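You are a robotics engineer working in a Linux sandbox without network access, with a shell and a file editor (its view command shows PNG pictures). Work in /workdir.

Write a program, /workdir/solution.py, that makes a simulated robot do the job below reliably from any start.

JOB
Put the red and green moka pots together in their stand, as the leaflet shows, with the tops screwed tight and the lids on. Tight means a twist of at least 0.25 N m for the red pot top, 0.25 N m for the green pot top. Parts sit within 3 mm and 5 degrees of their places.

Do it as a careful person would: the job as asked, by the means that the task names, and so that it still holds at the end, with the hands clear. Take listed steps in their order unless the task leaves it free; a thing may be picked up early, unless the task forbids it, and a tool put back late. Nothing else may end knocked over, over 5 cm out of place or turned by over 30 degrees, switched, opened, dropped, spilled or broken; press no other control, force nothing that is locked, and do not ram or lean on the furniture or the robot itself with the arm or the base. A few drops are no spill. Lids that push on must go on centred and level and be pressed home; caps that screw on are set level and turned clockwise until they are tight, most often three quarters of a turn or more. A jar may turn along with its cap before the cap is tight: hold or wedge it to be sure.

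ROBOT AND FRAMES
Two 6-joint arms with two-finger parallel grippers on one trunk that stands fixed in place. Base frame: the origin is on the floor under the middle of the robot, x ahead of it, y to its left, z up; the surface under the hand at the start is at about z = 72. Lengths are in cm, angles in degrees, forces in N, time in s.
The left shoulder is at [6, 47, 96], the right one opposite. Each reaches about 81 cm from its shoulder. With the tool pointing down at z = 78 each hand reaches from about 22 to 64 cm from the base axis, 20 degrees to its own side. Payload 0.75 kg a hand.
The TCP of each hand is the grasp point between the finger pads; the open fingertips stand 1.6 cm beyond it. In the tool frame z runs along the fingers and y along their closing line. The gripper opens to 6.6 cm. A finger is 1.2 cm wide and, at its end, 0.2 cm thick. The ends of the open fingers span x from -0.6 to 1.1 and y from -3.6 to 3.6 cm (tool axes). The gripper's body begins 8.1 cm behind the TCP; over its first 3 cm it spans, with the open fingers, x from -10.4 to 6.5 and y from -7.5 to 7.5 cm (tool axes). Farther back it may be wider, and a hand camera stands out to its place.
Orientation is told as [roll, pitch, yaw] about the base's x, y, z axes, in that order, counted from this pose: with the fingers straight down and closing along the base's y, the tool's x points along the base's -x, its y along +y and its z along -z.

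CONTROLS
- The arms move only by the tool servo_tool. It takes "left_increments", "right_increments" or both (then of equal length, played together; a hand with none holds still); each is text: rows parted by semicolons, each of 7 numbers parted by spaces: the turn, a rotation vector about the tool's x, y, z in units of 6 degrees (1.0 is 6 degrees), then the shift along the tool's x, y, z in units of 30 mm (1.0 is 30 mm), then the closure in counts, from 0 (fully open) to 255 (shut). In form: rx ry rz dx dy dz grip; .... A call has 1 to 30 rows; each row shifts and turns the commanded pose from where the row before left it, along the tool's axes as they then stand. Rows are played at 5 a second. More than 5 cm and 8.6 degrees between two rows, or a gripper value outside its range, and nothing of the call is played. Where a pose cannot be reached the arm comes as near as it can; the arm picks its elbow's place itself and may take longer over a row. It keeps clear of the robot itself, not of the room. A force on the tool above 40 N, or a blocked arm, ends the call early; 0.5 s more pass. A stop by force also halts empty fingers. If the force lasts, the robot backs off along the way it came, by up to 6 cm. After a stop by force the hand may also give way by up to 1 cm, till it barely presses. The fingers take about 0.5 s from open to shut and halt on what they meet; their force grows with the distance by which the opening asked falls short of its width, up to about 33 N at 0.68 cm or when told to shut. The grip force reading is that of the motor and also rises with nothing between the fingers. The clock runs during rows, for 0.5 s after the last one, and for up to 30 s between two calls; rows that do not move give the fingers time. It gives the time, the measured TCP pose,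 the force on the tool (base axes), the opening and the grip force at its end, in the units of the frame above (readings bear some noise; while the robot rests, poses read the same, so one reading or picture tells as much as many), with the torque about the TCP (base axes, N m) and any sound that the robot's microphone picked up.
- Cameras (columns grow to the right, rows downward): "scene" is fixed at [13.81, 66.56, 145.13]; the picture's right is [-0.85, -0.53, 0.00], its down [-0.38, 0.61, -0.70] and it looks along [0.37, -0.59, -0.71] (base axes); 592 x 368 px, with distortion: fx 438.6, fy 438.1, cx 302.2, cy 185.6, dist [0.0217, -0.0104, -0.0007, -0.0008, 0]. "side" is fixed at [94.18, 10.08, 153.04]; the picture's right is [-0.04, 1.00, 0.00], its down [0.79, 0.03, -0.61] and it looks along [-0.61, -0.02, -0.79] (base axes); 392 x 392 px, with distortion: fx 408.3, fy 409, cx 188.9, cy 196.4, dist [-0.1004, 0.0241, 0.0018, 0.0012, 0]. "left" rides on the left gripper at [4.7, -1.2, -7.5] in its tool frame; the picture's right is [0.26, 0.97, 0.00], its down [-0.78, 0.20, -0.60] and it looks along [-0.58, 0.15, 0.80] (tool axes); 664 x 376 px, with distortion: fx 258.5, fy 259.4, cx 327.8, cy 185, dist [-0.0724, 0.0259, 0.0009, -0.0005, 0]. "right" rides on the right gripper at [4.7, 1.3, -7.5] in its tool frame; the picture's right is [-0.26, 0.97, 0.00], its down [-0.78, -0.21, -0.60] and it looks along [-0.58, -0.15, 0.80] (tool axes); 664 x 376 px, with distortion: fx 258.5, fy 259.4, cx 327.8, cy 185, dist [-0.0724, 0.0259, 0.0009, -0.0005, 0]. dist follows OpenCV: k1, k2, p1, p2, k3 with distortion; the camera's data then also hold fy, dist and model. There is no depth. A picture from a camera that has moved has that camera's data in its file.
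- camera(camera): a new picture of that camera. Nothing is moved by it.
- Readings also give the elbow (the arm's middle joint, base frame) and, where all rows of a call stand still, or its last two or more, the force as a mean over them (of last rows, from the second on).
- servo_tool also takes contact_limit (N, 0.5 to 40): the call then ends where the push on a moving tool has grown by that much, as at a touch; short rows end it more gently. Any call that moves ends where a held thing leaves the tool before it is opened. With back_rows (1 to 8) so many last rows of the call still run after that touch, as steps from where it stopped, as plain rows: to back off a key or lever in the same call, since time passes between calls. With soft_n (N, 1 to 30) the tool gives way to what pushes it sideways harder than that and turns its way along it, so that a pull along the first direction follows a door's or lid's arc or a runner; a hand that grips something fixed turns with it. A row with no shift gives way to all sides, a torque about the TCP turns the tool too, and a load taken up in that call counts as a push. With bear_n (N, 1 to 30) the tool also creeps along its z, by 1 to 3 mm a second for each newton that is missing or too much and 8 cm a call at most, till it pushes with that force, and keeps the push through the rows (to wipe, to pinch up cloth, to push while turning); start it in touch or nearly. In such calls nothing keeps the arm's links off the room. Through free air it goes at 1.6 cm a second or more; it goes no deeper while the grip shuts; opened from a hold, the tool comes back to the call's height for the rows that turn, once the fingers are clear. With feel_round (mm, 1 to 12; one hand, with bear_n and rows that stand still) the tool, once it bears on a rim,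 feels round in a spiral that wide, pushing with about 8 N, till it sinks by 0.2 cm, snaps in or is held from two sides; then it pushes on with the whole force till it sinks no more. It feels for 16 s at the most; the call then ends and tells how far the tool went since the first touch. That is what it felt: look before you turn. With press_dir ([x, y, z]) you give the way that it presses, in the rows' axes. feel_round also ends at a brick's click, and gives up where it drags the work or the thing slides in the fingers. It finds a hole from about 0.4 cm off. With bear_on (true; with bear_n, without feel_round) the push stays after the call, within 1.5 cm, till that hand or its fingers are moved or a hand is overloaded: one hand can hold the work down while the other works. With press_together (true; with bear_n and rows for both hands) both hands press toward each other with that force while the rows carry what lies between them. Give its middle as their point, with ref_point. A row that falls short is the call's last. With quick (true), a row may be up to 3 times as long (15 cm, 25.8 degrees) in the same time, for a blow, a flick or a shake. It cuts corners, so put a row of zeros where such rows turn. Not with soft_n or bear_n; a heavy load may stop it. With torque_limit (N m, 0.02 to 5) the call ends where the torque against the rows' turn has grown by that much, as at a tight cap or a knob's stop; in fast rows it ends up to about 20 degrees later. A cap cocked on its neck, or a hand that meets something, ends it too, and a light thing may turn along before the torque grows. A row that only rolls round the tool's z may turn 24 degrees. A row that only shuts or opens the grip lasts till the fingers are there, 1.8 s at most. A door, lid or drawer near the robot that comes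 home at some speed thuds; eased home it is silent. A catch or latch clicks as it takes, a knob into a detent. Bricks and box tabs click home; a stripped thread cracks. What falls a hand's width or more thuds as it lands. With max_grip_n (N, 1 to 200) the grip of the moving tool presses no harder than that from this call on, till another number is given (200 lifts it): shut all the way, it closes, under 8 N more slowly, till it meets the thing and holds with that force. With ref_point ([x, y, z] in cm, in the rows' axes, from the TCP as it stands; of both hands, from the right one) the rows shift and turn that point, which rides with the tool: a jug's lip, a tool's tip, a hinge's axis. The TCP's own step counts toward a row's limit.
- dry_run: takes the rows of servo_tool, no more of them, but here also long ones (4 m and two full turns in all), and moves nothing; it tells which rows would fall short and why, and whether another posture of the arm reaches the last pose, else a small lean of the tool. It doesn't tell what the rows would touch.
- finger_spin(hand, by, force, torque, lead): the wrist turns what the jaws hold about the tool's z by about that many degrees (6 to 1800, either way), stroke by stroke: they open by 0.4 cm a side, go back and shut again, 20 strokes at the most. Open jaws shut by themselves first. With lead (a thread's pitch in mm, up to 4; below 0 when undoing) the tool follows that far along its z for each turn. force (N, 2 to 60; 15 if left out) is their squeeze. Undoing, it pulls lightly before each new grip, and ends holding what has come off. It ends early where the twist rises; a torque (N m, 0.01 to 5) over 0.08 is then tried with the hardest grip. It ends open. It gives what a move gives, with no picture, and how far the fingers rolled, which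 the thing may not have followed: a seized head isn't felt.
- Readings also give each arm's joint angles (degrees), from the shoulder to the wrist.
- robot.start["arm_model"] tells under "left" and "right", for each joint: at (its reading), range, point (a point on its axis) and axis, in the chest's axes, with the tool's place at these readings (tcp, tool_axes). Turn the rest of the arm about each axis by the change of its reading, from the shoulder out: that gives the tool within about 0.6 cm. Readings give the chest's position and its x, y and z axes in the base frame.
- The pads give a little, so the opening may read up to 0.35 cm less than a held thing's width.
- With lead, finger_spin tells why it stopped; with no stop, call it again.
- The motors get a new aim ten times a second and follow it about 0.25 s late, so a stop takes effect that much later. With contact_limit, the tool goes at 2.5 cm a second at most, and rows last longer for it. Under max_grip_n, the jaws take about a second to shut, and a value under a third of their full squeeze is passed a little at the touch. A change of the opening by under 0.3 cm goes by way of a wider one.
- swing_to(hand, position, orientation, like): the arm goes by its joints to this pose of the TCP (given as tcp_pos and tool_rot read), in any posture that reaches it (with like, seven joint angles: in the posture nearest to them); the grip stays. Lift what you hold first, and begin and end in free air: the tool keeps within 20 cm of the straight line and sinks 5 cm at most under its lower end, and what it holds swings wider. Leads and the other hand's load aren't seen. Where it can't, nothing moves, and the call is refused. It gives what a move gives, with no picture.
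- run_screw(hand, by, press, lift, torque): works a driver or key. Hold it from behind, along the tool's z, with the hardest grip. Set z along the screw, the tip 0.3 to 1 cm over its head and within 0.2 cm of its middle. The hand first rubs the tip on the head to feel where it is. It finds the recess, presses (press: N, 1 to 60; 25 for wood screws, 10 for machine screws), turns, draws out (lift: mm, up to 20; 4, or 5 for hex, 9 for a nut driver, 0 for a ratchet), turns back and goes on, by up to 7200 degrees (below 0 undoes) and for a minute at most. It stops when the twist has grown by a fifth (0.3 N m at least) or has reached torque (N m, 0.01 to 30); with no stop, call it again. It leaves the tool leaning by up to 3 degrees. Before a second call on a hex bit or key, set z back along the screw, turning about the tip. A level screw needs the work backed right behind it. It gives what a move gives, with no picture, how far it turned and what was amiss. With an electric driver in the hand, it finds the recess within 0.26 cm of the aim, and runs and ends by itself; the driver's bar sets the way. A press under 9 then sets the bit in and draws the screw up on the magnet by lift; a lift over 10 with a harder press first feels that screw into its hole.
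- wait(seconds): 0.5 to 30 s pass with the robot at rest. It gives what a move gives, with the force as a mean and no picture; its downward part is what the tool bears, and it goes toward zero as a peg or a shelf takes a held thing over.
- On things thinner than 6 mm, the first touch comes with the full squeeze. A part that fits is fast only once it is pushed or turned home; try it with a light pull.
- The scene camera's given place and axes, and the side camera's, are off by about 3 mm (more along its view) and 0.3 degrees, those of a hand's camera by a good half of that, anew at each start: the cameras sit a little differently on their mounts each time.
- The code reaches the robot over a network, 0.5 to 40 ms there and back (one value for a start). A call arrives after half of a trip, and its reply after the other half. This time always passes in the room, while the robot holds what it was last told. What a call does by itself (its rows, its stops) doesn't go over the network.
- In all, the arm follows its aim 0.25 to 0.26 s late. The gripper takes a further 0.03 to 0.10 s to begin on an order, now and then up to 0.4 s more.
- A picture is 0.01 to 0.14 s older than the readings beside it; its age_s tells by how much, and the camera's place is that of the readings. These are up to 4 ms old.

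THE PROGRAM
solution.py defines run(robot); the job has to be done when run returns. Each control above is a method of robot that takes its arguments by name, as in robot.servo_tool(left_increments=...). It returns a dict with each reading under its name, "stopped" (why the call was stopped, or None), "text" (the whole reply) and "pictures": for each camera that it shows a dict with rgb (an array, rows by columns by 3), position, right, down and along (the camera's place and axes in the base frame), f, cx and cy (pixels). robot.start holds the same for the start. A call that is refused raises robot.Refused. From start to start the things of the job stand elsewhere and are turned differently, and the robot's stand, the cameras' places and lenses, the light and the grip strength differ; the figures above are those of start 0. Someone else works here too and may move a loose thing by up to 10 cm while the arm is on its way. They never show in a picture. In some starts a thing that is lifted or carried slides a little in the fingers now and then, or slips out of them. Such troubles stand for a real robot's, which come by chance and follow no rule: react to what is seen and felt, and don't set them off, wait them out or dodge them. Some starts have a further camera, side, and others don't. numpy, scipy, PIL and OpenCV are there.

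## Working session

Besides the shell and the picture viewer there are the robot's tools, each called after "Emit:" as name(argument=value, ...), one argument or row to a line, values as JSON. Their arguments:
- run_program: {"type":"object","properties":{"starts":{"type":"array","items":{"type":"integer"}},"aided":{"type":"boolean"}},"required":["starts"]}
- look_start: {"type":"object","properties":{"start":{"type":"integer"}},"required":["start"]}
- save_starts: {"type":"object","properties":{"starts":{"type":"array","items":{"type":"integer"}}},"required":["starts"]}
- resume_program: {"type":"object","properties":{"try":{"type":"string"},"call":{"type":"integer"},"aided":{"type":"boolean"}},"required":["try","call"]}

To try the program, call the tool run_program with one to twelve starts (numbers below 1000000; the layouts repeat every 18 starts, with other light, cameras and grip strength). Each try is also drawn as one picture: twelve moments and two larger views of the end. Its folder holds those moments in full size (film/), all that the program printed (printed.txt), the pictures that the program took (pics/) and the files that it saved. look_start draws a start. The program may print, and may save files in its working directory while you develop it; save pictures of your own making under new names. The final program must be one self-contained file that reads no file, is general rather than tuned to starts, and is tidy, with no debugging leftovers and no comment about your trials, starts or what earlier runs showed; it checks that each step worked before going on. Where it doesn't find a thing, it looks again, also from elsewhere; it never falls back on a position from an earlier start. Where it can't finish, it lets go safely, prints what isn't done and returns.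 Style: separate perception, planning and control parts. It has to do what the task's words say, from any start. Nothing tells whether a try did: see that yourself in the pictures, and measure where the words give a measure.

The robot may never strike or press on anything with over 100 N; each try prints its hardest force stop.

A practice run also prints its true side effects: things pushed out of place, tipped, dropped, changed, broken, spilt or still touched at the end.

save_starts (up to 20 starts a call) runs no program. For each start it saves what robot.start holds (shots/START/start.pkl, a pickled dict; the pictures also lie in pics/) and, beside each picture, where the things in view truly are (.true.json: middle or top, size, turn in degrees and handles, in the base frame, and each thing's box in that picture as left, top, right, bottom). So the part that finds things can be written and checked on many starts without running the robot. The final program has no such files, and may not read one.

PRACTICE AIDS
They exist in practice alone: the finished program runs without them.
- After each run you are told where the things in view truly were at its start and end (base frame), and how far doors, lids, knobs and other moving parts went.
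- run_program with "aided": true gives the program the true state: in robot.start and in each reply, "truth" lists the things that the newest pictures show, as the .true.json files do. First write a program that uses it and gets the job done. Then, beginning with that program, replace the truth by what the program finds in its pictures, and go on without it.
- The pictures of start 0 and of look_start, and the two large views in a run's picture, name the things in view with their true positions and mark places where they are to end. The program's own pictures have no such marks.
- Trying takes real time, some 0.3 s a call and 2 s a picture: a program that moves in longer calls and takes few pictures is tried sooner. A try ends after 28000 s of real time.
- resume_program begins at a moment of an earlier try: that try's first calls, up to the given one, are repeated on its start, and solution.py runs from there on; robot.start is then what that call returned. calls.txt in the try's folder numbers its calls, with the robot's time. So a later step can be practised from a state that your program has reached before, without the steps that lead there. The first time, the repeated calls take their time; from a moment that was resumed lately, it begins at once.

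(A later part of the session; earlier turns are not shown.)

```bash
cd /workdir; cat src/d_detect.py; cat exp/j1.py exp/dbg.py exp/go.py
```

```text
# ======================================================================================
# Perception: finding the things
# ======================================================================================

BOARD_HEIGHT = 73.2  # about; it is measured
RESTING_HEIGHTS = (0.0, -1.2, POCKET_FLOOR, STAND_SIZE[2])  # over the board: it, the table, a pocket, the stand
LEAST_SUPPORT = 0.42  # share of an outline that must lie on edges
BOARD_OUTLINE = Outline.rectangle(*BOARD_SIZE, 0.0, 1.0)
STAND_OUTLINE = sum((Outline.rings([(radius, STAND_SIZE[2])]).shifted([along, 0, 0])
                     for along, radius in POCKETS.values()), Outline.rectangle(*STAND_SIZE, 0.3))

# Blueness, greenness and lightness, counted from the board's.
BOARD_TINT, WOOD, COFFEE = (0.0, 0.0, 0.0), (-0.5, -0.02, -0.05), (-0.75, -0.03, -0.15)
WHITE, DARK_METAL = (-0.2, 0.0, 0.27), (-0.2, 0.01, -0.3)
PAINT = {"large": (-0.75, -0.21, -0.1), "small": (-0.09, 0.21, -0.1)}
SHADED_PAINT = {"large": (-0.47, -0.11, -0.6), "small": (-0.18, 0.09, -0.6)}


def patches(shape):
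    """What a part looks like from above: inner radius, outer radius, height and tint of its patches."""
    return {"boiler": [(0.0, 1.3, shape.height, DARK_METAL)],
            "funnel": [(0.0, 1.3, shape.rings[0][1], COFFEE)],
            "gasket": [(shape.radius - 0.5, shape.radius - 0.2, 0.8, WHITE), (0.0, 0.9, 0.55, BOARD_TINT)],
            "plate": [(0.7, 1.3, 0.15, WHITE)],
            "top": [(0.8, 2.0, shape.height, SHADED_PAINT[shape.size])],
            "lid": [(1.2, 2.2, 0.8, PAINT[shape.size])]}[shape.kind]


@dataclass(eq=False)
class Thing:
    outline: Outline
    pose: Pose          # of its foot; a top's x axis points along its handle
    shape: Shape = None

    def __str__(self):
        return str(self.shape or "stand")

    @property
    def middle(self):
        """The middle of a part's upper rim."""
        return self.pose.to_world([0.0, 0.0, self.shape.rings[0][1]])


def tints(tone):
    red, green, blue = np.moveaxis(np.log(tone + 0.05), -1, 0)
    return np.stack([blue - red, green - (red + blue) / 2, (red + green + blue) / 3], -1)


def likeness(tint, wanted):
    """From 1 for the wanted tint down to 0 for a very different one."""
    spread = np.array([0.07, 0.04, 0.35]) + [0.2, 0.25, 0.0] * np.abs(wanted)
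    return 1 / (1 + (((tint - wanted) / spread) ** 2).sum(-1) / 4)


def balanced(views, board):
    """The views that show enough of the board, with their tints counted from the board's."""
    ticks = (np.arange(1 - size / 2, size / 2 - 0.9, 0.5) for size in BOARD_SIZE)
    points = board.to_world(np.stack(np.meshgrid(*ticks, [0.0]), -1).reshape(-1, 3))
    kept = []
    for view in views:
        tint = tints(view.tone)
        seen = sample(tint, view.project(points))[view.sees(points)]
        if len(seen) > 150:
            view.tint = np.float32(tint - np.median(seen[seen[:, 0] >= np.median(seen[:, 0])], axis=0))
            kept.append(view)
    return kept


class Chart:
    """Views redrawn from straight above, as they meet level planes."""

    def __init__(self, views, middle, half_size, cell):
        self.views, self.cell, self.layers = views, cell, {}
        xs, ys = (centre + np.arange(-half, half + cell / 2, cell) for centre, half in zip(middle, half_size))
        self.grid = np.stack(np.meshgrid(xs, ys, [middle[2]], indexing="ij"), -1)[:, :, 0]

    def layer(self, height):
        """Sums over the views, at this height: their weights, tints and doubled edge directions."""
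        height = round(height, 2)
        if height not in self.layers:
            coarse = cv2.resize(self.grid, None, fx=0.25, fy=0.25) + UP * height
            shares = [self.share(view, coarse) for view in self.views]
            self.layers[height] = np.dstack([sum(planes) for planes in zip(*shares)])
        return self.layers[height]

    def share(self, view, coarse):
        ray, size = view.camera.point - coarse, self.grid.shape[1::-1]
        sharpness = cv2.resize(np.float32(20 * ray[..., 2] / (ray ** 2).sum(2)).clip(0, 1), size)
        pixels = cv2.resize(np.float32(view.project(coarse)), size)
        tone, free, tint = (cv2.remap(image, pixels, None, cv2.INTER_LINEAR)
                            for image in (view.tone, view.free, view.tint))
        weight, soft = (free > 0.99) * sharpness ** 2, cv2.GaussianBlur(tone, (5, 5), 0.8)
        by_x, by_y = (cv2.Sobel(soft, -1, *order, scale=1 / 8) for order in ((0, 1), (1, 0)))
        cos, sin = (cv2.transform(part, np.ones((1, 3))) for part in (by_x ** 2 - by_y ** 2, 2 * by_x * by_y))
        gain = weight / (cv2.magnitude(cos, sin) + 0.025 ** 2)
        return [weight, *(weight * plane for plane in cv2.split(tint)), gain * cos, gain * sin]

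    def offsets(self, reach):
        ticks = np.arange(-math.ceil(reach / self.cell), math.ceil(reach / self.cell) + 1) * self.cell
        return np.meshgrid(ticks, ticks, indexing="ij")

    @staticmethod
    def gather(image, kernel):
        return cv2.filter2D(np.float32(image), -1, np.float32(kernel), borderType=cv2.BORDER_CONSTANT)

    def tint(self, height):
        sums = self.layer(height)
        return sums[..., 1:4] / (sums[..., :1] + 1e-4)

    def patch_tint(self, inner, outer, height):
        distance = np.hypot(*self.offsets(outer))
        kernel = (distance >= inner) & (distance <= outer)
        sums = self.gather(self.layer(height)[..., :4], kernel / kernel.sum())
        return sums[..., 1:] / (sums[..., :1] + 1e-3)

    def ring_score(self, radius, height):
        """For each place: how much of a ring around it lies on edges, from -1 to 1."""
        x, y = self.offsets(radius + 3 * self.cell)
        kernel, angle = np.exp(-((np.hypot(x, y) - radius) / self.cell) ** 2), 2 * np.arctan2(y, x)
        kernel, sums = kernel / kernel.sum(), self.layer(height)
        edges = self.gather(sums[..., 4], kernel * np.cos(angle)) + self.gather(sums[..., 5], kernel * np.sin(angle))
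        return edges / (self.gather(sums[..., 0], kernel) + 0.1)

    def rings_score(self, rings, lift):
        scores = [self.ring_score(radius, height + lift) for radius, height in rings]
        return np.average(scores, axis=0, weights=[radius for radius, _ in rings])

    def part_score(self, shape, lift):
        """For each place: how much it looks as if this part stood there, `lift` over the board."""
        score = self.rings_score(shape.rings, lift)
        if shape.kind == "plate":  # unlike a gasket, it has no hole
            score -= self.ring_score(shape.radius - 0.7, 0.15 + lift).clip(0)
        score = score.clip(0)
        for inner, outer, height, tint in patches(shape):
            score = score * likeness(self.patch_tint(inner, outer, height + lift), tint)
        return score

    def best_box(self, merit, size, yaws):
        """The box in which the merit stands out most from the merit just around it, and by how much."""
        x, y = self.offsets(norm(size) / 2 + 3)
        scores = []
        for yaw in yaws:
            beyond = np.maximum(np.abs(x * math.cos(yaw) + y * math.sin(yaw)) - size[0] / 2,
                                np.abs(y * math.cos(yaw) - x * math.sin(yaw)) - size[1] / 2)
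            inside, around = beyond < 0, (beyond > 0) & (beyond < 2)
            scores.append(self.gather(merit, inside / inside.sum() - around / around.sum()))
        which, row, column = np.unravel_index(np.argmax(scores), (len(yaws),) + merit.shape)
        return upright(self.grid[row, column], yaws[which]), np.max(scores)


def glimpse_board(views):
    """Where the blue board lies, roughly, or None. Its x axis points to the robot's left."""
    for view in views:
        view.tint = np.float32(tints(view.tone))
    chart = Chart(views, (45.0, 0.0, BOARD_HEIGHT), (35, 65), 0.5)
    blue, green, _ = cv2.split(chart.tint(0.0))
    pose, contrast = chart.best_box((blue - 2 * np.abs(green)).clip(0, 0.2), BOARD_SIZE, rad(np.arange(60, 121, 2)))
    return pose if contrast > 0.02 else None


def find_board(views):
    pose = glimpse_board(views)
    if pose is None:
        return None
    fit = fit_outline(views, BOARD_OUTLINE, pose, [1, 1, 0.3, 1e-4, 1e-4, 0.03], reaches=(10, 6, 4, 3, 2))
    return Thing(BOARD_OUTLINE, fit.pose)


def find_stand(views, board):
    """The stand, with its x axis pointing from the large pocket to the small one, or None."""
    chart = Chart(balanced(views, board), board.point, (24, 34), 0.25)
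    tint = chart.tint(STAND_SIZE[2])
    pose, _ = chart.best_box(likeness(tint, WOOD) * (1 - likeness(tint, BOARD_TINT)), STAND_SIZE[:2],
                             rad(np.arange(0, 180, 3)))
    fits = [fit_outline(chart.views, STAND_OUTLINE, pose.turned(UP * flip, pose.point),
                        [1, 1, 0.2, 1e-4, 1e-4, 0.05], reaches=(8, 5, 3, 2, 1.5)) for flip in (0, np.pi)]
    best = max(fits, key=lambda fit: fit.support)
    return Thing(STAND_OUTLINE, best.pose) if best.support > 0.4 else None


def find_loaded_stand(views, board, near, uppermost):
    """The stand, somewhere about the pose `near`, found by the thing that is uppermost at each pocket, or None."""
    chart, scores = Chart(balanced(views, board), near.point, (20, 20), 0.125), []
    for thing, (_, radius) in zip(uppermost, POCKETS.values()):
        rings = thing.shape.rings if thing.shape else [(radius, STAND_SIZE[2])]
        scores.append(ndimage.maximum_filter(chart.rings_score(rings, thing.pose.point[2] - near.point[2]).clip(0), 3))
    yaws = near.yaw + rad(np.arange(-40, 41))
    pairs = np.array([np.prod([ndimage.shift(score, -along * level(yaw)[:2] / chart.cell, order=0)
                               for score, (along, _) in zip(scores, POCKETS.values())], axis=0) for yaw in yaws])
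    which, row, column = np.unravel_index(pairs.argmax(), pairs.shape)
    return Thing(STAND_OUTLINE, upright(chart.grid[row, column], yaws[which])) if pairs.max() > 0.2 else None


def handle_yaw(views, shape, foot):
    """The bearing of a top's handle, from the edges of its bar and of the spout opposite."""
    rim = shape.radius
    outline = Outline.lines([[(rim + 0.3, y), (rim + 2.0, y)] for y in (-0.38, 0.38)], shape.height - 1.0, 0.1)
    outline += Outline.lines([[(-rim - 0.5, 0), (-rim + 0.1, y)] for y in (-0.85, 0.85)], shape.height, 0.1)
    yaws = rad(np.arange(0, 360, 1.5))
    axes = np.array([turn(UP * yaw).T for yaw in yaws])
    scores = edge_scores(views, foot + outline.points @ axes, outline.tangents @ axes)
    return yaws[ndimage.gaussian_filter1d(scores, 1.5, mode="wrap").argmax()]


def find_parts(views, board, shapes, taken=(), lifts=(0.0,), near=None):
    """Those of the parts that show in the views, away from the things that are `taken`."""
    area = (board.point, (22, 33)) if near is None else (at_height(near, board.point[2]), (17, 17))
    chart = Chart(balanced(views, board), *area, 0.125)
    to_holder = np.min([norm(chart.grid - board.to_world(place), axis=2) for place in HOLDERS], axis=0)
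    candidates = []
    for i, shape in enumerate(shapes):
        for lift in {*lifts, RAIL_HEIGHT * (shape.kind == "plate")}:
            score = chart.part_score(shape, lift) * (shape.kind == "funnel" or to_holder > 2.0)
            peaks = (score == ndimage.maximum_filter(score, 15)) & (score > 0.2)
            candidates += [(value, i, foot + UP * lift) for value, foot in zip(score[peaks], chart.grid[peaks])
                           if all(norm((foot - other.pose.point)[:2]) > other.shape.radius for other in taken)]
    sites, feet, scores = [], {}, np.zeros((len(shapes), len(candidates)))
    for value, i, foot in sorted(candidates, key=lambda candidate: -candidate[0]):
        site = next((j for j, other in enumerate(sites) if norm((foot - other)[:2]) < 3.3), len(sites))
        if site == len(sites):
            sites.append(foot)
        if value > scores[i, site]:
            scores[i, site], feet[i, site] = value, foot
    found = {}
    for i, site in zip(*linear_sum_assignment(scores, maximize=True)):
        if scores[i, site] > 0.25:
            shape, outline = shapes[i], Outline.rings(shapes[i].rings)
            fit = fit_outline(chart.views, outline, upright(feet[i, site]), [0.3, 0.3, 0.02, 1e-4, 1e-4, 1e-4],
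                              reaches=(3, 2, 1.5))
            if fit.support > 0.32:
                yaw = handle_yaw(chart.views, shape, fit.pose.point) if shape.kind == "top" else 0.0
                found[shape] = Thing(outline, upright(fit.pose.point, yaw), shape)
    return found


def shows(views, board, part):
    """Whether the views show a part at its place, by its edges and its colour."""
    inner, outer, height, tint = patches(part.shape)[0]
    chart = Chart(balanced(views, board), part.pose.point, (4, 4), 0.125)
    fit = fit_outline(views, part.outline, part.pose, [0.2, 0.2, 0.1, 0.01, 0.01, 1e-3], (2, 1.5))
    return (fit.support > LEAST_SUPPORT and bool(chart.views)
            and likeness(chart.patch_tint(inner, outer, height)[32, 32], tint) > 0.45)


def measure(view, thing, span=0.8, rise=0.1, tilt=0.005):
    """The pose of a thing that is about where it is thought to be, or None if it isn't there.

    It may be `span` to the side, `rise` higher or lower, and tilted by `tilt`.
    """
    spread = [1, 1, rise, tilt, tilt, 1e-3 if thing.shape else 0.03]
    fits = [fit_outline([view], thing.outline, pose, spread, reaches=(3, 2.5, 2, 1.5, 1.5))
            for pose in [thing.pose, *search_outline(view, thing.outline, thing.pose, span)]]
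    fit = max(fits, key=lambda fit: fit.support - 0.1 * norm(fit.pose.point - thing.pose.point))
    return fit.pose if fit.seen > 0.1 and fit.support > LEAST_SUPPORT else None


# dev wrapper: records pictures, fits, truth and job states
import time,traceback,copy,os,sys
NAMES={('boiler','large'):'large boiler',('boiler','small'):'small boiler',('funnel','large'):'large filled funnel',('funnel','small'):'small filled funnel',('gasket','large'):'large gasket',('gasket','small'):'small gasket',('plate','large'):'large filter plate',('plate','small'):'small filter plate',('top','large'):'red pot top',('top','small'):'green pot top',('lid','large'):'red pot lid',('lid','small'):'green pot lid'}
G={'fits':[]};LOG=open('log.txt','w')
def log(*a): print(*a,file=LOG,flush=True)
def tfoot(thing):
    T=G['R'].truth;n=NAMES[thing.shape.kind,thing.shape.size] if thing.shape else 'pot stand'
    if n not in T: return None,None
    t=T[n];c=at_height(t['centre'],t['foot_top_z'][0])
    return (c+1.6*level(rad(t['yaw'])) if thing.shape and thing.shape.kind=='top' else c),t
_fit=fit_outline
def fit_outline(*a,**k):
    G.setdefault('all',[]).append(_fit(*a,**k));return G['all'][-1]
_measure=measure
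def measure(view,thing,*a,**k):
    prior=thing.pose;G['all']=[];r=_measure(view,thing,*a,**k);f=next((x for x in G['all'] if x.pose is r),None) or max(G['all'],key=lambda x:x.support);c,t=tfoot(thing);who=sys._getframe(1).f_code.co_name;who2=sys._getframe(2).f_code.co_name
    i=len(G['R'].log)-1
    G['fits'].append(dict(kw=k,pic=i,who=who,who2=who2,key=thing.shape and (thing.shape.kind,thing.shape.size),prior=(prior.point,prior.axes),fit=(f.pose.point,f.pose.axes),support=f.support,seen=f.seen,free=np.packbits(view.free>.5),cal=G['job'].arms[view.side].calibration.values.copy()))
    log('  [%d #%d] %s/%s %s'%(i,G['R'].n,who2,who,thing),f.pose.point,'d',f.pose.point-prior.point,'tilt',deg(f.pose.axes[:2,2]).round(1),'sup %.2f seen %.2f'%(f.support,f.seen),'' if r else 'NONE','' if c is None else '| true %s off %s t%s y%s'%(c.round(1),f.pose.point-c,t['tilt'],t['yaw']))
    return r
def state(job):
    b=job.bench;P=lambda p:(p.point,p.axes);h=job.hold
    return dict(arms={s:(a.calibration.values,a.command,a.command_known,a.closure) for s,a in job.arms.items()},side=job.arm.side,board=P(b.board.pose),stand=P(b.stand.pose),parts={(s.kind,s.size):P(p.pose) for s,p in b.parts.items()},placed=[(s.kind,s.size) for s in b.placed],tight=[(s.kind,s.size) for s in job.tight],aimed=[(s.kind,s.size) for s in job.aimed],home=job.stand_home,drags=job.drags,hold=h and ((h.part.shape.kind,h.part.shape.size),dict(vars(h.move)),P(h.grasp)),model=job.readings['arm_model'])
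def restore(job,S):
    for s,a in job.arms.items(): a.calibration.values,a.command,a.command_known,a.closure=S['arms'][s]
    job.arm=job.arms[S['side']]
    job.bench=b=Bench(Thing(BOARD_OUTLINE,Pose(*S['board'])),Thing(STAND_OUTLINE,Pose(*S['stand'])),{SHAPES[k]:Thing(Outline.rings(SHAPES[k].rings),Pose(*p),SHAPES[k]) for k,p in S['parts'].items()})
    b.placed={SHAPES[k] for k in S['placed']};job.tight={SHAPES[k] for k in S['tight']};job.aimed={SHAPES[k] for k in S.get('aimed',[])};job.stand_home=S['home'];job.drags=S['drags']
    job.planner=Planner({s:a.chain for s,a in job.arms.items()},b)
    if S['hold']:
        k,m,g=S['hold'];job.hold=Hold(b.parts[SHAPES[k]],Move(**m),Pose(*g),job.arm.opening,job.arm.look());job.measure_hold(job.hold.view)
def wrapm(cls,name,before=None,after=None):
    f=getattr(cls,name)
    def g(s,*a,**k):
        n=G['R'].n
        if before: before(s,*a,**k)
        r=f(s,*a,**k)
        if after: after(s,n,r,*a,**k)
        return r
    g.__code__=g.__code__.replace(co_name=name);setattr(cls,name,g)
def brief(A):
    L=A.readings;d=A.side;P=A.pose
    return 'p %s F %s M %s w %s %s'%(P.point,L[d+'_contact_force'],L[d+'_moment'],L[d+'_grip_width'],L[d+'_finger_force'])
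def b_step(job):
    n=G['R'].n+G['n0'];G['states'][n]=copy.deepcopy(state(job));log('== step at call',n,'t %.0f real %.0f'%(job.readings['time_s'],time.time()-G['t0']))
    if G.get('stop') and G['stop'](job): raise Impasse('dev stop')
wrapm(Job,'step',b_step)
wrapm(Job,'recover',lambda j,s,c:log('!! SETBACK',c,s,'| lost',s.lost))
wrapm(Planner,'move',after=lambda p,n,m,part:log('pick',part,m and '%s lean %.0f yaw %.0f->%.0f cost %.1f spot %s'%(m.side,deg(m.lean),deg(m.pick_yaw),deg(m.place_yaw),m.cost,m.spot)))
wrapm(Job,'drag_stand',lambda j,s:log('drag',s))
wrapm(Arm,'settle',after=lambda A,n,r,goal,tip=(0,0,0),**k:log('  settle',r,G['R'].n-n,A.error(goal,tip)[:3],deg(A.error(goal,tip)[3:])))
wrapm(Arm,'sink',after=lambda A,n,r,goal,tip=(0,0,0),**k:log('  sink left %.2f'%r,G['R'].n-n,A.error(goal,tip)[:2],brief(A)))
def b_rise(A,*a,**k): G['p']=A.pose.point
wrapm(Arm,'rise',b_rise,lambda A,n,r,*a,**k:log('  rise',G['R'].n-n,A.pose.point-G['p'],r or ''))
wrapm(Arm,'set_opening',after=lambda A,n,r,*a,**k:log('  grip',a,brief(A),r or ''))
def b_roll(A,*a,**k): G['room']=A.roll_room
wrapm(Arm,'roll',b_roll,lambda A,n,r,ang,*a,**k:log('  roll %.0f did %.0f'%(deg(ang),deg(G['room']-A.roll_room)),k,'#',G['R'].n,brief(A),'tilt %.1f'%deg(A.pose.tilt),(r or '')[:90]))
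wrapm(Arm,'press',after=lambda A,n,r,f:log('  press',f,G['R'].n-n,brief(A),'tilt %.1f'%deg(A.pose.tilt)))
wrapm(Job,'measure_hold',after=lambda j,n,r,v:log('    grasp',j.hold.grasp.point,deg(j.hold.grasp.axes[:2,2]).round(1)))
_run=run
def dev_run(robot,resume=None,stop=None):
    R=G['R']=Rec(robot);G.update(states={},t0=time.time(),n0=0,stop=stop)
    init=Job.__init__
    if resume:
        S=pickle.load(open('/workdir/runs/%s/states.pkl'%resume[0],'rb'))[resume[1]];G['n0']=resume[1];R.start=dict(R.start,arm_model=S['model'])
        Job.first_survey=lambda job:restore(job,S)
    def init2(job,r): init(job,r);G['job']=job
    Job.__init__=init2
    try: _run(R)
    except Exception: traceback.print_exc(file=sys.stdout)
    finally:
        print('calls',R.n,'pics',len(R.log),'t',R.last['time_s'],'real %.0f'%(time.time()-G['t0']))
        pickle.dump(G['states'],open('states.pkl','wb'));R.save(fits=G['fits'])
import pickle,time
np.set_printoptions(precision=2,suppress=True,linewidth=200)
class Rec:
    """records pictures and truth"""
    limit,most,t0=3000,1900,time.time()
    def __init__(s,robot):
        s.r=robot;s.start=robot.start;s.Refused=robot.Refused;s.last=dict(robot.start);s.log=[];s.truth={};s.tag='';s.n=0;s.note(robot.start);s.f=open('trace.txt','w')
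    def note(s,r):
        for t in (r.get('truth') or []): s.truth[t['name']]=t
    def __getattr__(s,name):
        def f(**k):
            if time.time()-s.t0>s.limit or s.n>s.most: raise SystemError('dev limit')
            r=getattr(s.r,name)(**k);s.last.update(r);s.note(r);s.n+=1
            if name!='camera':
                d='left' if ('left_increments' in k or k.get('hand')=='left') else 'right'
                s.f.write(f"{s.n} {name} {d} rows {k.get(d+'_increments','').count(';')+1} { {a:b for a,b in k.items() if not a.endswith('increments')} } p {r.get(d+'_tcp_pos')} rot {r.get(d+'_tool_rot')} F {r.get(d+'_contact_force')} M {r.get(d+'_moment')} w {r.get(d+'_grip_width')} {r.get(d+'_finger_force')} {[l for l in r['text'].split(chr(10)) if not l.startswith(('left','right','chest','time','stops so'))]}\n");s.f.flush()
            if name=='camera': s.log.append(dict(tag=s.tag,n=s.n,cam=k['camera'],pic=r['pictures'][k['camera']],truth=dict(s.truth),read={k:v for k,v in s.last.items() if k not in('pictures','text','truth')}))
            return r
        return f
    def save(s,**k): pickle.dump(dict(log=s.log,model=s.start.get('arm_model'),**k),open('log.pkl','wb'))
def tr(R,*ns):
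    for n in ns:
        t=R.truth[n];print('   truth',n,t['centre'],'yaw',t['yaw'],'tilt',t['tilt'],t['foot_top_z'])
def show(A,tag):
    L=A.readings;d=A.side;P=A.pose
    print(tag,'#',A.robot.n,'p',P.point,'rpy',Rotation.from_matrix(P.axes@TOOL_DOWN).as_euler('xyz',degrees=True).round(1),'F',L[d+'_contact_force'],'M',L[d+'_moment'],'w',L[d+'_grip_width'],L[d+'_finger_force'],[l[:150] for l in L['text'].split('\n') if not l.startswith(('left','right','chest','time','stops so'))] or '')
CALX={'left':np.array([0.27,0.48,-0.33,-1.76,1.48,1.54,0.14,0.03,0.11,0.11,-0.28,-0.03]),'right':np.array([0.67,0.26,0,-1.15,-0.38,0.73,-0.08,0.08,-0.02,0.01,-0.11,-0.01])}
def arms0(robot):
    R=Rec(robot);rd=dict(robot.start)
    if 'arm_model' not in rd: rd['arm_model']=pickle.load(open('/workdir/shots/0/start.pkl','rb'))['arm_model']
    out=[]
    for s in('left','right'):
        A=Arm(R,rd,s);x=CALX[s].copy();x[:6]=rad(x[:6]);x[9:]=rad(x[9:]);A.calibration.values=x;out.append(A)
    return R,*out
DEBUG=[]
def run(robot): dev_run(robot)
```

```bash
cd /workdir; cat src/a_geometry.py; cat src/b_view.py
```

```text
import collections
import itertools
import math
from dataclasses import dataclass, replace

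import cv2
import numpy as np
from scipy import ndimage, sparse
from scipy.optimize import linear_sum_assignment
from scipy.sparse import csgraph
from scipy.spatial.transform import Rotation

# ======================================================================================
# Geometry and kinematics (cm and radians, unless a name or comment says degrees)
# ======================================================================================

UP = np.array([0.0, 0.0, 1.0])
TOOL_DOWN = np.diag([-1.0, 1.0, -1.0])
MOVING_JOINTS = [0, 1, 3, 4, 5, 6]
rad, deg, norm = np.radians, np.degrees, np.linalg.norm
ROLL_RANGE = rad(166)  # of the last joint, either way, with some to spare


def turn(vector):
    """Rotation matrix of a rotation vector."""
    return cv2.Rodrigues(np.asarray(vector, float))[0]


def turn_of(matrix):
    """Rotation vector of a rotation matrix."""
    return Rotation.from_matrix(matrix).as_rotvec()


def nearest_rotation(matrix):
    left, _, right = np.linalg.svd(matrix)
    return left @ right


def wrap(angle):
    return (angle + np.pi) % (2 * np.pi) - np.pi


def bearing(vector):
    return math.atan2(vector[1], vector[0])


def level(angle):
    """Level unit vector with this bearing."""
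    return np.array([math.cos(angle), math.sin(angle), 0.0])


def at_height(point, z):
    return np.array([point[0], point[1], z], float)


def hand_yaw(axes):
    """The bearing that the hand's camera faces."""
    return bearing(axes[:, 1]) - np.pi / 2


def hand_axes(yaw, lean=0.0):
    """Tool axes with the camera facing `yaw` and the fingers leaning that way by `lean`."""
    return turn(UP * yaw) @ turn([0.0, -lean, 0.0]) @ TOOL_DOWN


@dataclass
class Pose:
    point: np.ndarray
    axes: np.ndarray

    def to_world(self, local):
        return self.point + np.asarray(local) @ self.axes.T

    def to_local(self, world):
        return (np.asarray(world) - self.point) @ self.axes

    def shifted(self, shift):
        return Pose(self.point + shift, self.axes)

    def turned(self, vector, about):
        rotation = turn(vector)
        return Pose(about + rotation @ (self.point - about), rotation @ self.axes)

    def __matmul__(self, local):
        return Pose(self.to_world(local.point), self.axes @ local.axes)

    @property
    def inverse(self):
        return Pose(-self.point @ self.axes, self.axes.T)

    @property
    def yaw(self):
        return bearing(self.axes[:, 0])

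    @property
    def tilt(self):
        return math.acos(min(1.0, abs(self.axes[2, 2])))

    def error_to(self, other):
        return np.r_[other.point - self.point, turn_of(other.axes @ self.axes.T)]


def upright(point, yaw=0.0):
    return Pose(np.array(point, float), turn(UP * yaw))


class Chain:
    """The six joints of one arm."""

    def __init__(self, model, chest):
        self.home = rad(np.array(model["at"])[MOVING_JOINTS])
        self.limits = rad(np.array(model["range"])[MOVING_JOINTS])
        self.points = chest.to_world(np.array(model["point"])[MOVING_JOINTS])
        axes = np.array(model["axis"])[MOVING_JOINTS] @ chest.axes.T
        self.axes = axes / norm(axes, axis=1)[:, None]
        tool_axes = nearest_rotation(chest.axes @ np.array(model["tool_axes"]).T)
        self.tool = Pose(chest.to_world(model["tcp"]), tool_axes)
        self.shoulder, elbow, wrist = self.points[[1, 2, 4]]
        self.span = norm(elbow - self.shoulder) + norm(wrist - elbow)
        self.hand_length = norm(self.tool.point - wrist)

    def state(self, joints):
        """Tool pose, Jacobian and a point on each joint's axis."""
        rotation, shift = np.eye(3), np.zeros(3)
        axes, points = np.zeros((6, 3)), np.zeros((6, 3))
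        for i in range(6):
            axes[i], points[i] = rotation @ self.axes[i], rotation @ self.points[i] + shift
            rotation = rotation @ turn(self.axes[i] * (joints[i] - self.home[i]))
            shift = points[i] - rotation @ self.points[i]
        pose = Pose(rotation @ self.tool.point + shift, rotation @ self.tool.axes)
        return pose, np.vstack([np.cross(axes, pose.point - points).T, axes.T]), points

    def pose(self, joints):
        return self.state(joints)[0]

    def solve(self, pose, seed):
        """Joint angles near `seed` that bring the tool to `pose`, or as near as they can."""
        joints = np.array(seed, float)
        for _ in range(40):
            reached, jacobian, _ = self.state(joints)
            error = reached.error_to(pose)
            if np.abs(error).max() < 1e-5:
                break
            step = np.linalg.solve(jacobian.T @ jacobian + 1e-4 * np.eye(6), jacobian.T @ error)
            joints = np.clip(joints + step * min(1.0, 0.25 / np.abs(step).max()), *self.limits.T)
        return joints

    def wrist(self, pose):
        return pose.point - self.hand_length * pose.axes[:, 2]

    def slack(self, pose):
        """How much farther the arm could stretch with the hand turned as in `pose`."""
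        return self.span - norm(self.wrist(pose) - self.shoulder)

    def heading(self, point):
        return bearing(point - self.shoulder)

    def roll(self, pose):
        """About the angle of the last joint in `pose`."""
        return wrap(hand_yaw(pose.axes) - self.heading(self.wrist(pose)))

    def line(self, start, end, step):
        """Poses on the straight way, `step` cm apart, with the roll kept inside the wrist's range."""
        swing = self.roll(end) - self.roll(start)
        swing += wrap(self.heading(self.wrist(end)) - self.heading(self.wrist(start)))
        tilt, shift = turn_of(turn(-UP * swing) @ end.axes @ start.axes.T), end.point - start.point
        count = max(1, math.ceil(norm(shift) / step), math.ceil(math.hypot(swing, norm(tilt)) / rad(7.0)))
        return [self.drawn_in(Pose(start.point + shift * share,
                                   turn(UP * swing * share) @ turn(tilt * share) @ start.axes), 0.5)
                for share in np.arange(1, count + 1) / count]

    def drawn_in(self, pose, slack):
        """The pose, shifted toward the shoulder if the arm would have less slack than that."""
        offset = self.wrist(pose) - self.shoulder
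        excess = norm(offset[:2]) - math.sqrt(max((self.span - slack) ** 2 - offset[2] ** 2, 0.0))
        return pose.shifted(-level(bearing(offset)) * max(excess, 0.0))


# ======================================================================================
# Perception: pictures and edges
# ======================================================================================

# Outline of the finger on the tool's +y side, with y counted from its pad.
FINGER_OUTLINE = np.array(
    [(x, y, 1.65) for x in (-0.6, 0.8) for y in (0.0, 0.3)]
    + [(x, y, -3.7) for x in (-2.9, 1.3) for y in (0.3, 2.2)]
    + [(1.9, 1.2, -3.7), (1.9, 2.6, -3.7)]
    + [(x, y, -6.0) for x in (-3.5, 1.6) for y in (0.3, 4.0)])


def sample(image, pixels):
    """Bilinear samples of an image at an array of (column, row) places."""
    flat = np.asarray(pixels, np.float32).reshape(-1, 2)
    padded = np.vstack([flat, np.zeros((-len(flat) % 512, 2), np.float32)]).reshape(-1, 512, 2)
    values = cv2.remap(image, padded, None, cv2.INTER_LINEAR, borderMode=cv2.BORDER_CONSTANT)
    values = values.reshape(-1, *image.shape[2:])[:len(flat)]
    return values.reshape(pixels.shape[:-1] + image.shape[2:])


class View:
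    """A picture and the camera that took it."""

    def __init__(self, picture):
        self.rgb = np.ascontiguousarray(picture["rgb"])
        self.focal = np.array([picture["f"], picture.get("fy", picture["f"])], float)
        self.middle = np.array([picture["cx"], picture["cy"]], float)
        self.distortion = np.array(picture.get("dist", np.zeros(5)), float)
        axes = nearest_rotation(np.array([picture[k] for k in ("right", "down", "along")]).T)
        self.camera = Pose(np.array(picture["position"], float), axes)
        self.tone = cv2.GaussianBlur(self.rgb.astype(np.float32) / 255, (0, 0), 0.6) ** 0.7
        self.free = np.zeros(self.rgb.shape[:2], np.float32)  # 1 where the picture shows the room
        self.free[4:-4, 4:-4] = 1

    def hide(self, points):
        """Leaves the convex thing with these corner points out of the picture's free part."""
        hull = cv2.convexHull(self.project(points).round().astype(np.int32))
        cv2.fillConvexPoly(self.free, hull, 0)
        cv2.polylines(self.free, [hull], True, 0, 6)

    def project(self, points):
        local = self.camera.to_local(points)
        depth = np.maximum(local[..., 2], 0.05)
        x, y = local[..., 0] / depth, local[..., 1] / depth
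        r2 = np.minimum(x * x + y * y, 9.0)
        k1, k2, p1, p2, k3 = self.distortion
        gain = 1 + r2 * (k1 + r2 * (k2 + r2 * k3))
        bent = np.stack([x * gain + 2 * p1 * x * y + p2 * (r2 + 2 * x * x),
                         y * gain + p1 * (r2 + 2 * y * y) + 2 * p2 * x * y], -1)
        return np.clip(bent * self.focal + self.middle, -4000, 4000)

    def undistort(self, pixels):
        matrix = np.diag(np.r_[self.focal, 1.0])
        matrix[:2, 2] = self.middle
        pixels = np.asarray(pixels, float).reshape(-1, 1, 2)
        flat = cv2.undistortPointsIter(pixels, matrix, self.distortion, None, None, (3, 30, 1e-8))
        return flat.reshape(-1, 2)

    def sees(self, points):
        return sample(self.free, self.project(points)) > 0.99

    def normals(self, points, tangents):
        """Pixels of points on a curve and the curve's normals in the picture."""
        pixels = self.project(points)
        along = self.project(points + 0.01 * tangents) - pixels
        along /= norm(along, axis=-1, keepdims=True) + 1e-12
        return pixels, np.stack([-along[..., 1], along[..., 0]], -1)

    def trace(self, points, tangents, reach):
        """Looks for the edge within `reach` pixels of each point on a curve."""
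        pixels, normals = self.normals(points, tangents)
        steps = np.arange(-reach - 0.75, reach + 0.8, 0.25)
        profile = sample(self.tone, pixels[:, None] + steps[:, None] * normals[:, None])
        change, steps = profile[:, 4:] - profile[:, :-4], steps[2:-2]
        strength = norm(change, axis=2)
        peak = np.zeros(strength.shape, bool)
        peak[:, 1:-1] = (strength[:, 1:-1] >= strength[:, :-2]) & (strength[:, 1:-1] > strength[:, 2:])
        merit = peak * np.sqrt(strength) * np.exp(-0.5 * (steps / reach) ** 2)
        rows, best = np.arange(len(points)), np.clip(merit.argmax(1), 1, len(steps) - 2)
        before, top, after = (strength[rows, best + k] for k in (-1, 0, 1))
        fine = np.clip(0.5 * (before - after) / (before - 2 * top + after - 1e-9), -1, 1)
        visible = sample(self.free, pixels) > 0.99
        found = visible & (merit.max(1) > 0)
        slope = np.stack([((self.project(points + 0.01 * axis) - pixels) * normals).sum(1) / 0.01
                          for axis in np.eye(3)], 1)
        glare = visible & (profile.min(axis=(1, 2)) > 0.97)
        return Trace(steps[best] + 0.25 * fine, slope, top * found, np.sign(change[rows, best].sum(1)), visible, glare)


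class HandView(View):
    """A hand camera's picture, with the arm's readings when it was taken."""

    def __init__(self, picture, side, joints, read_tool, opening):
        super().__init__(picture)
        self.side, self.joints, self.tool = side, joints, read_tool
        self.mount = Pose(read_tool.to_local(self.camera.point), read_tool.axes.T @ self.camera.axes)
        for sign in (1, -1):
            self.hide(read_tool.to_world((FINGER_OUTLINE + [0, opening / 2, 0]) * [1, sign, 1]))


@dataclass
class Trace:
    offset: np.ndarray    # pixels from each point to its edge
    slope: np.ndarray     # pixels that the point moves that way for a cm along x, y and z
    strength: np.ndarray
    sign: np.ndarray      # 1 where the picture gets brighter that way
    visible: np.ndarray
    glare: np.ndarray     # where the picture is too bright to show an edge


def edge_weights(strength, miss, reach):
    return strength ** 2 / (strength ** 2 + 0.04 ** 2) / (1 + (miss / (0.4 * reach)) ** 2) ** 2


@dataclass
class Outline:
    """Edges of a thing as points with tangents, in the thing's own frame."""
    points: np.ndarray
    tangents: np.ndarray

    @staticmethod
    def rings(rings, spacing=0.2):
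        points, tangents = [], []
        for radius, height in rings:
            count = max(16, int(2 * np.pi * radius / spacing))
            angle = np.arange(count) * 2 * np.pi / count
            cos, sin, one = np.cos(angle), np.sin(angle), np.ones(count)
            points.append(np.c_[radius * cos, radius * sin, height * one])
            tangents.append(np.c_[-sin, cos, 0 * one])
        return Outline(np.vstack(points), np.vstack(tangents))

    @staticmethod
    def lines(lines, height, spacing=0.2):
        points, tangents = [], []
        for start, end in np.array(lines, float):
            count = max(1, int(norm(end - start) / spacing))
            share = (np.arange(count)[:, None] + 0.5) / count
            points.append(np.c_[start + share * (end - start), np.full(count, height)])
            tangents.append(np.tile(np.r_[(end - start) / norm(end - start), 0.0], (count, 1)))
        return Outline(np.vstack(points), np.vstack(tangents))

    @staticmethod
    def rectangle(length, width, height, spacing):
        corners = np.array([(1, 1), (-1, 1), (-1, -1), (1, -1)]) * [length / 2, width / 2]
        return Outline.lines(list(zip(corners, np.roll(corners, -1, 0))), height, spacing)

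    def shifted(self, shift):
        return Outline(self.points + shift, self.tangents)

    def __add__(self, other):
        return Outline(np.vstack([self.points, other.points]), np.vstack([self.tangents, other.tangents]))


@dataclass
class Fit:
    pose: Pose
    support: float  # share of the visible outline that lies on an edge
    seen: float     # share of the outline that is visible


def edge_scores(views, points, tangents):
    """How well each row of points, with their tangents, lies on edges in the views."""
    total, count = 0.0, 0.0
    for view in views:
        pixels, normals = view.normals(points, tangents)
        soft = cv2.GaussianBlur(view.tone, (0, 0), 1.0)
        slope_x, slope_y = (sample(cv2.Sobel(soft, -1, *order), pixels) for order in ((1, 0), (0, 1)))
        across = norm(slope_x * normals[..., :1] + slope_y * normals[..., 1:], axis=-1)
        along = norm(slope_x * normals[..., 1:] - slope_y * normals[..., :1], axis=-1)
        visible = sample(view.free, pixels) > 0.99
        total = total + (visible * (across - 2 * along).clip(0) / (across + 0.25)).sum(1)
        count = count + visible.sum(1)
    return total / (count + 0.25 * points.shape[1])


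def search_outline(view, outline, pose, span, step=0.07):
    """The few level shifts of `pose`, within `span`, at which the outline lies best on edges."""
    ticks = np.arange(-span, span + 1e-6, step)
    shifts = np.stack(np.meshgrid(ticks, ticks, [0.0]), -1).reshape(-1, 1, 3)
    scores = edge_scores([view], pose.to_world(outline.points[::2]) + shifts, outline.tangents[::2] @ pose.axes.T)
    peaks = scores * (scores == ndimage.maximum_filter(scores.reshape(len(ticks), -1), 3).ravel())
    return [pose.shifted(shift) for shift in shifts[np.argsort(-peaks)[:3], 0]]


def fit_outline(views, outline, pose, spread, reaches=(4, 3, 2, 1.5, 1.5)):
    """Refines `pose` so that the outline lies on the edges in the views.

    `spread` is how far the pose may be off: three shifts and three turns along its own axes.
    Bright things bleed into dark ones in a picture; that shift is fitted along with the pose.
    """
    start, bleed = pose, 0.1
    frame = np.kron(np.eye(2), start.axes)
    prior = np.zeros((7, 7))
    prior[:6, :6] = frame @ np.diag(1 / np.square(spread)) @ frame.T
    prior[6, 6] = 1 / 0.1 ** 2
    for reach in reaches:
        points, tangents = pose.to_world(outline.points), outline.tangents @ pose.axes.T
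        traces = [view.trace(points, tangents, reach) for view in views]
        rows = np.vstack([np.c_[trace.slope, np.cross(points - pose.point, trace.slope), -trace.sign]
                          for trace in traces])
        offset = np.concatenate([trace.offset for trace in traces])
        strength = np.concatenate([trace.strength for trace in traces])
        wanted = np.r_[pose.error_to(start), 0.1]
        step = np.r_[np.zeros(6), bleed]
        for _ in range(4):
            weighted = rows.T * edge_weights(strength, offset - rows @ step, reach)
            step = np.linalg.solve(weighted @ rows + prior, weighted @ offset + prior @ wanted)
        pose, bleed = Pose(pose.point + step[:3], turn(step[3:6]) @ pose.axes), step[6]
    visible = np.concatenate([trace.visible for trace in traces])
    hits = (np.abs(offset - rows @ step) < 0.6) & (strength > 0.025)
    glare = sum(trace.glare.sum() for trace in traces)
    return Fit(pose, hits.sum() / max(visible.sum() - 0.7 * glare, 1), visible.mean())
```

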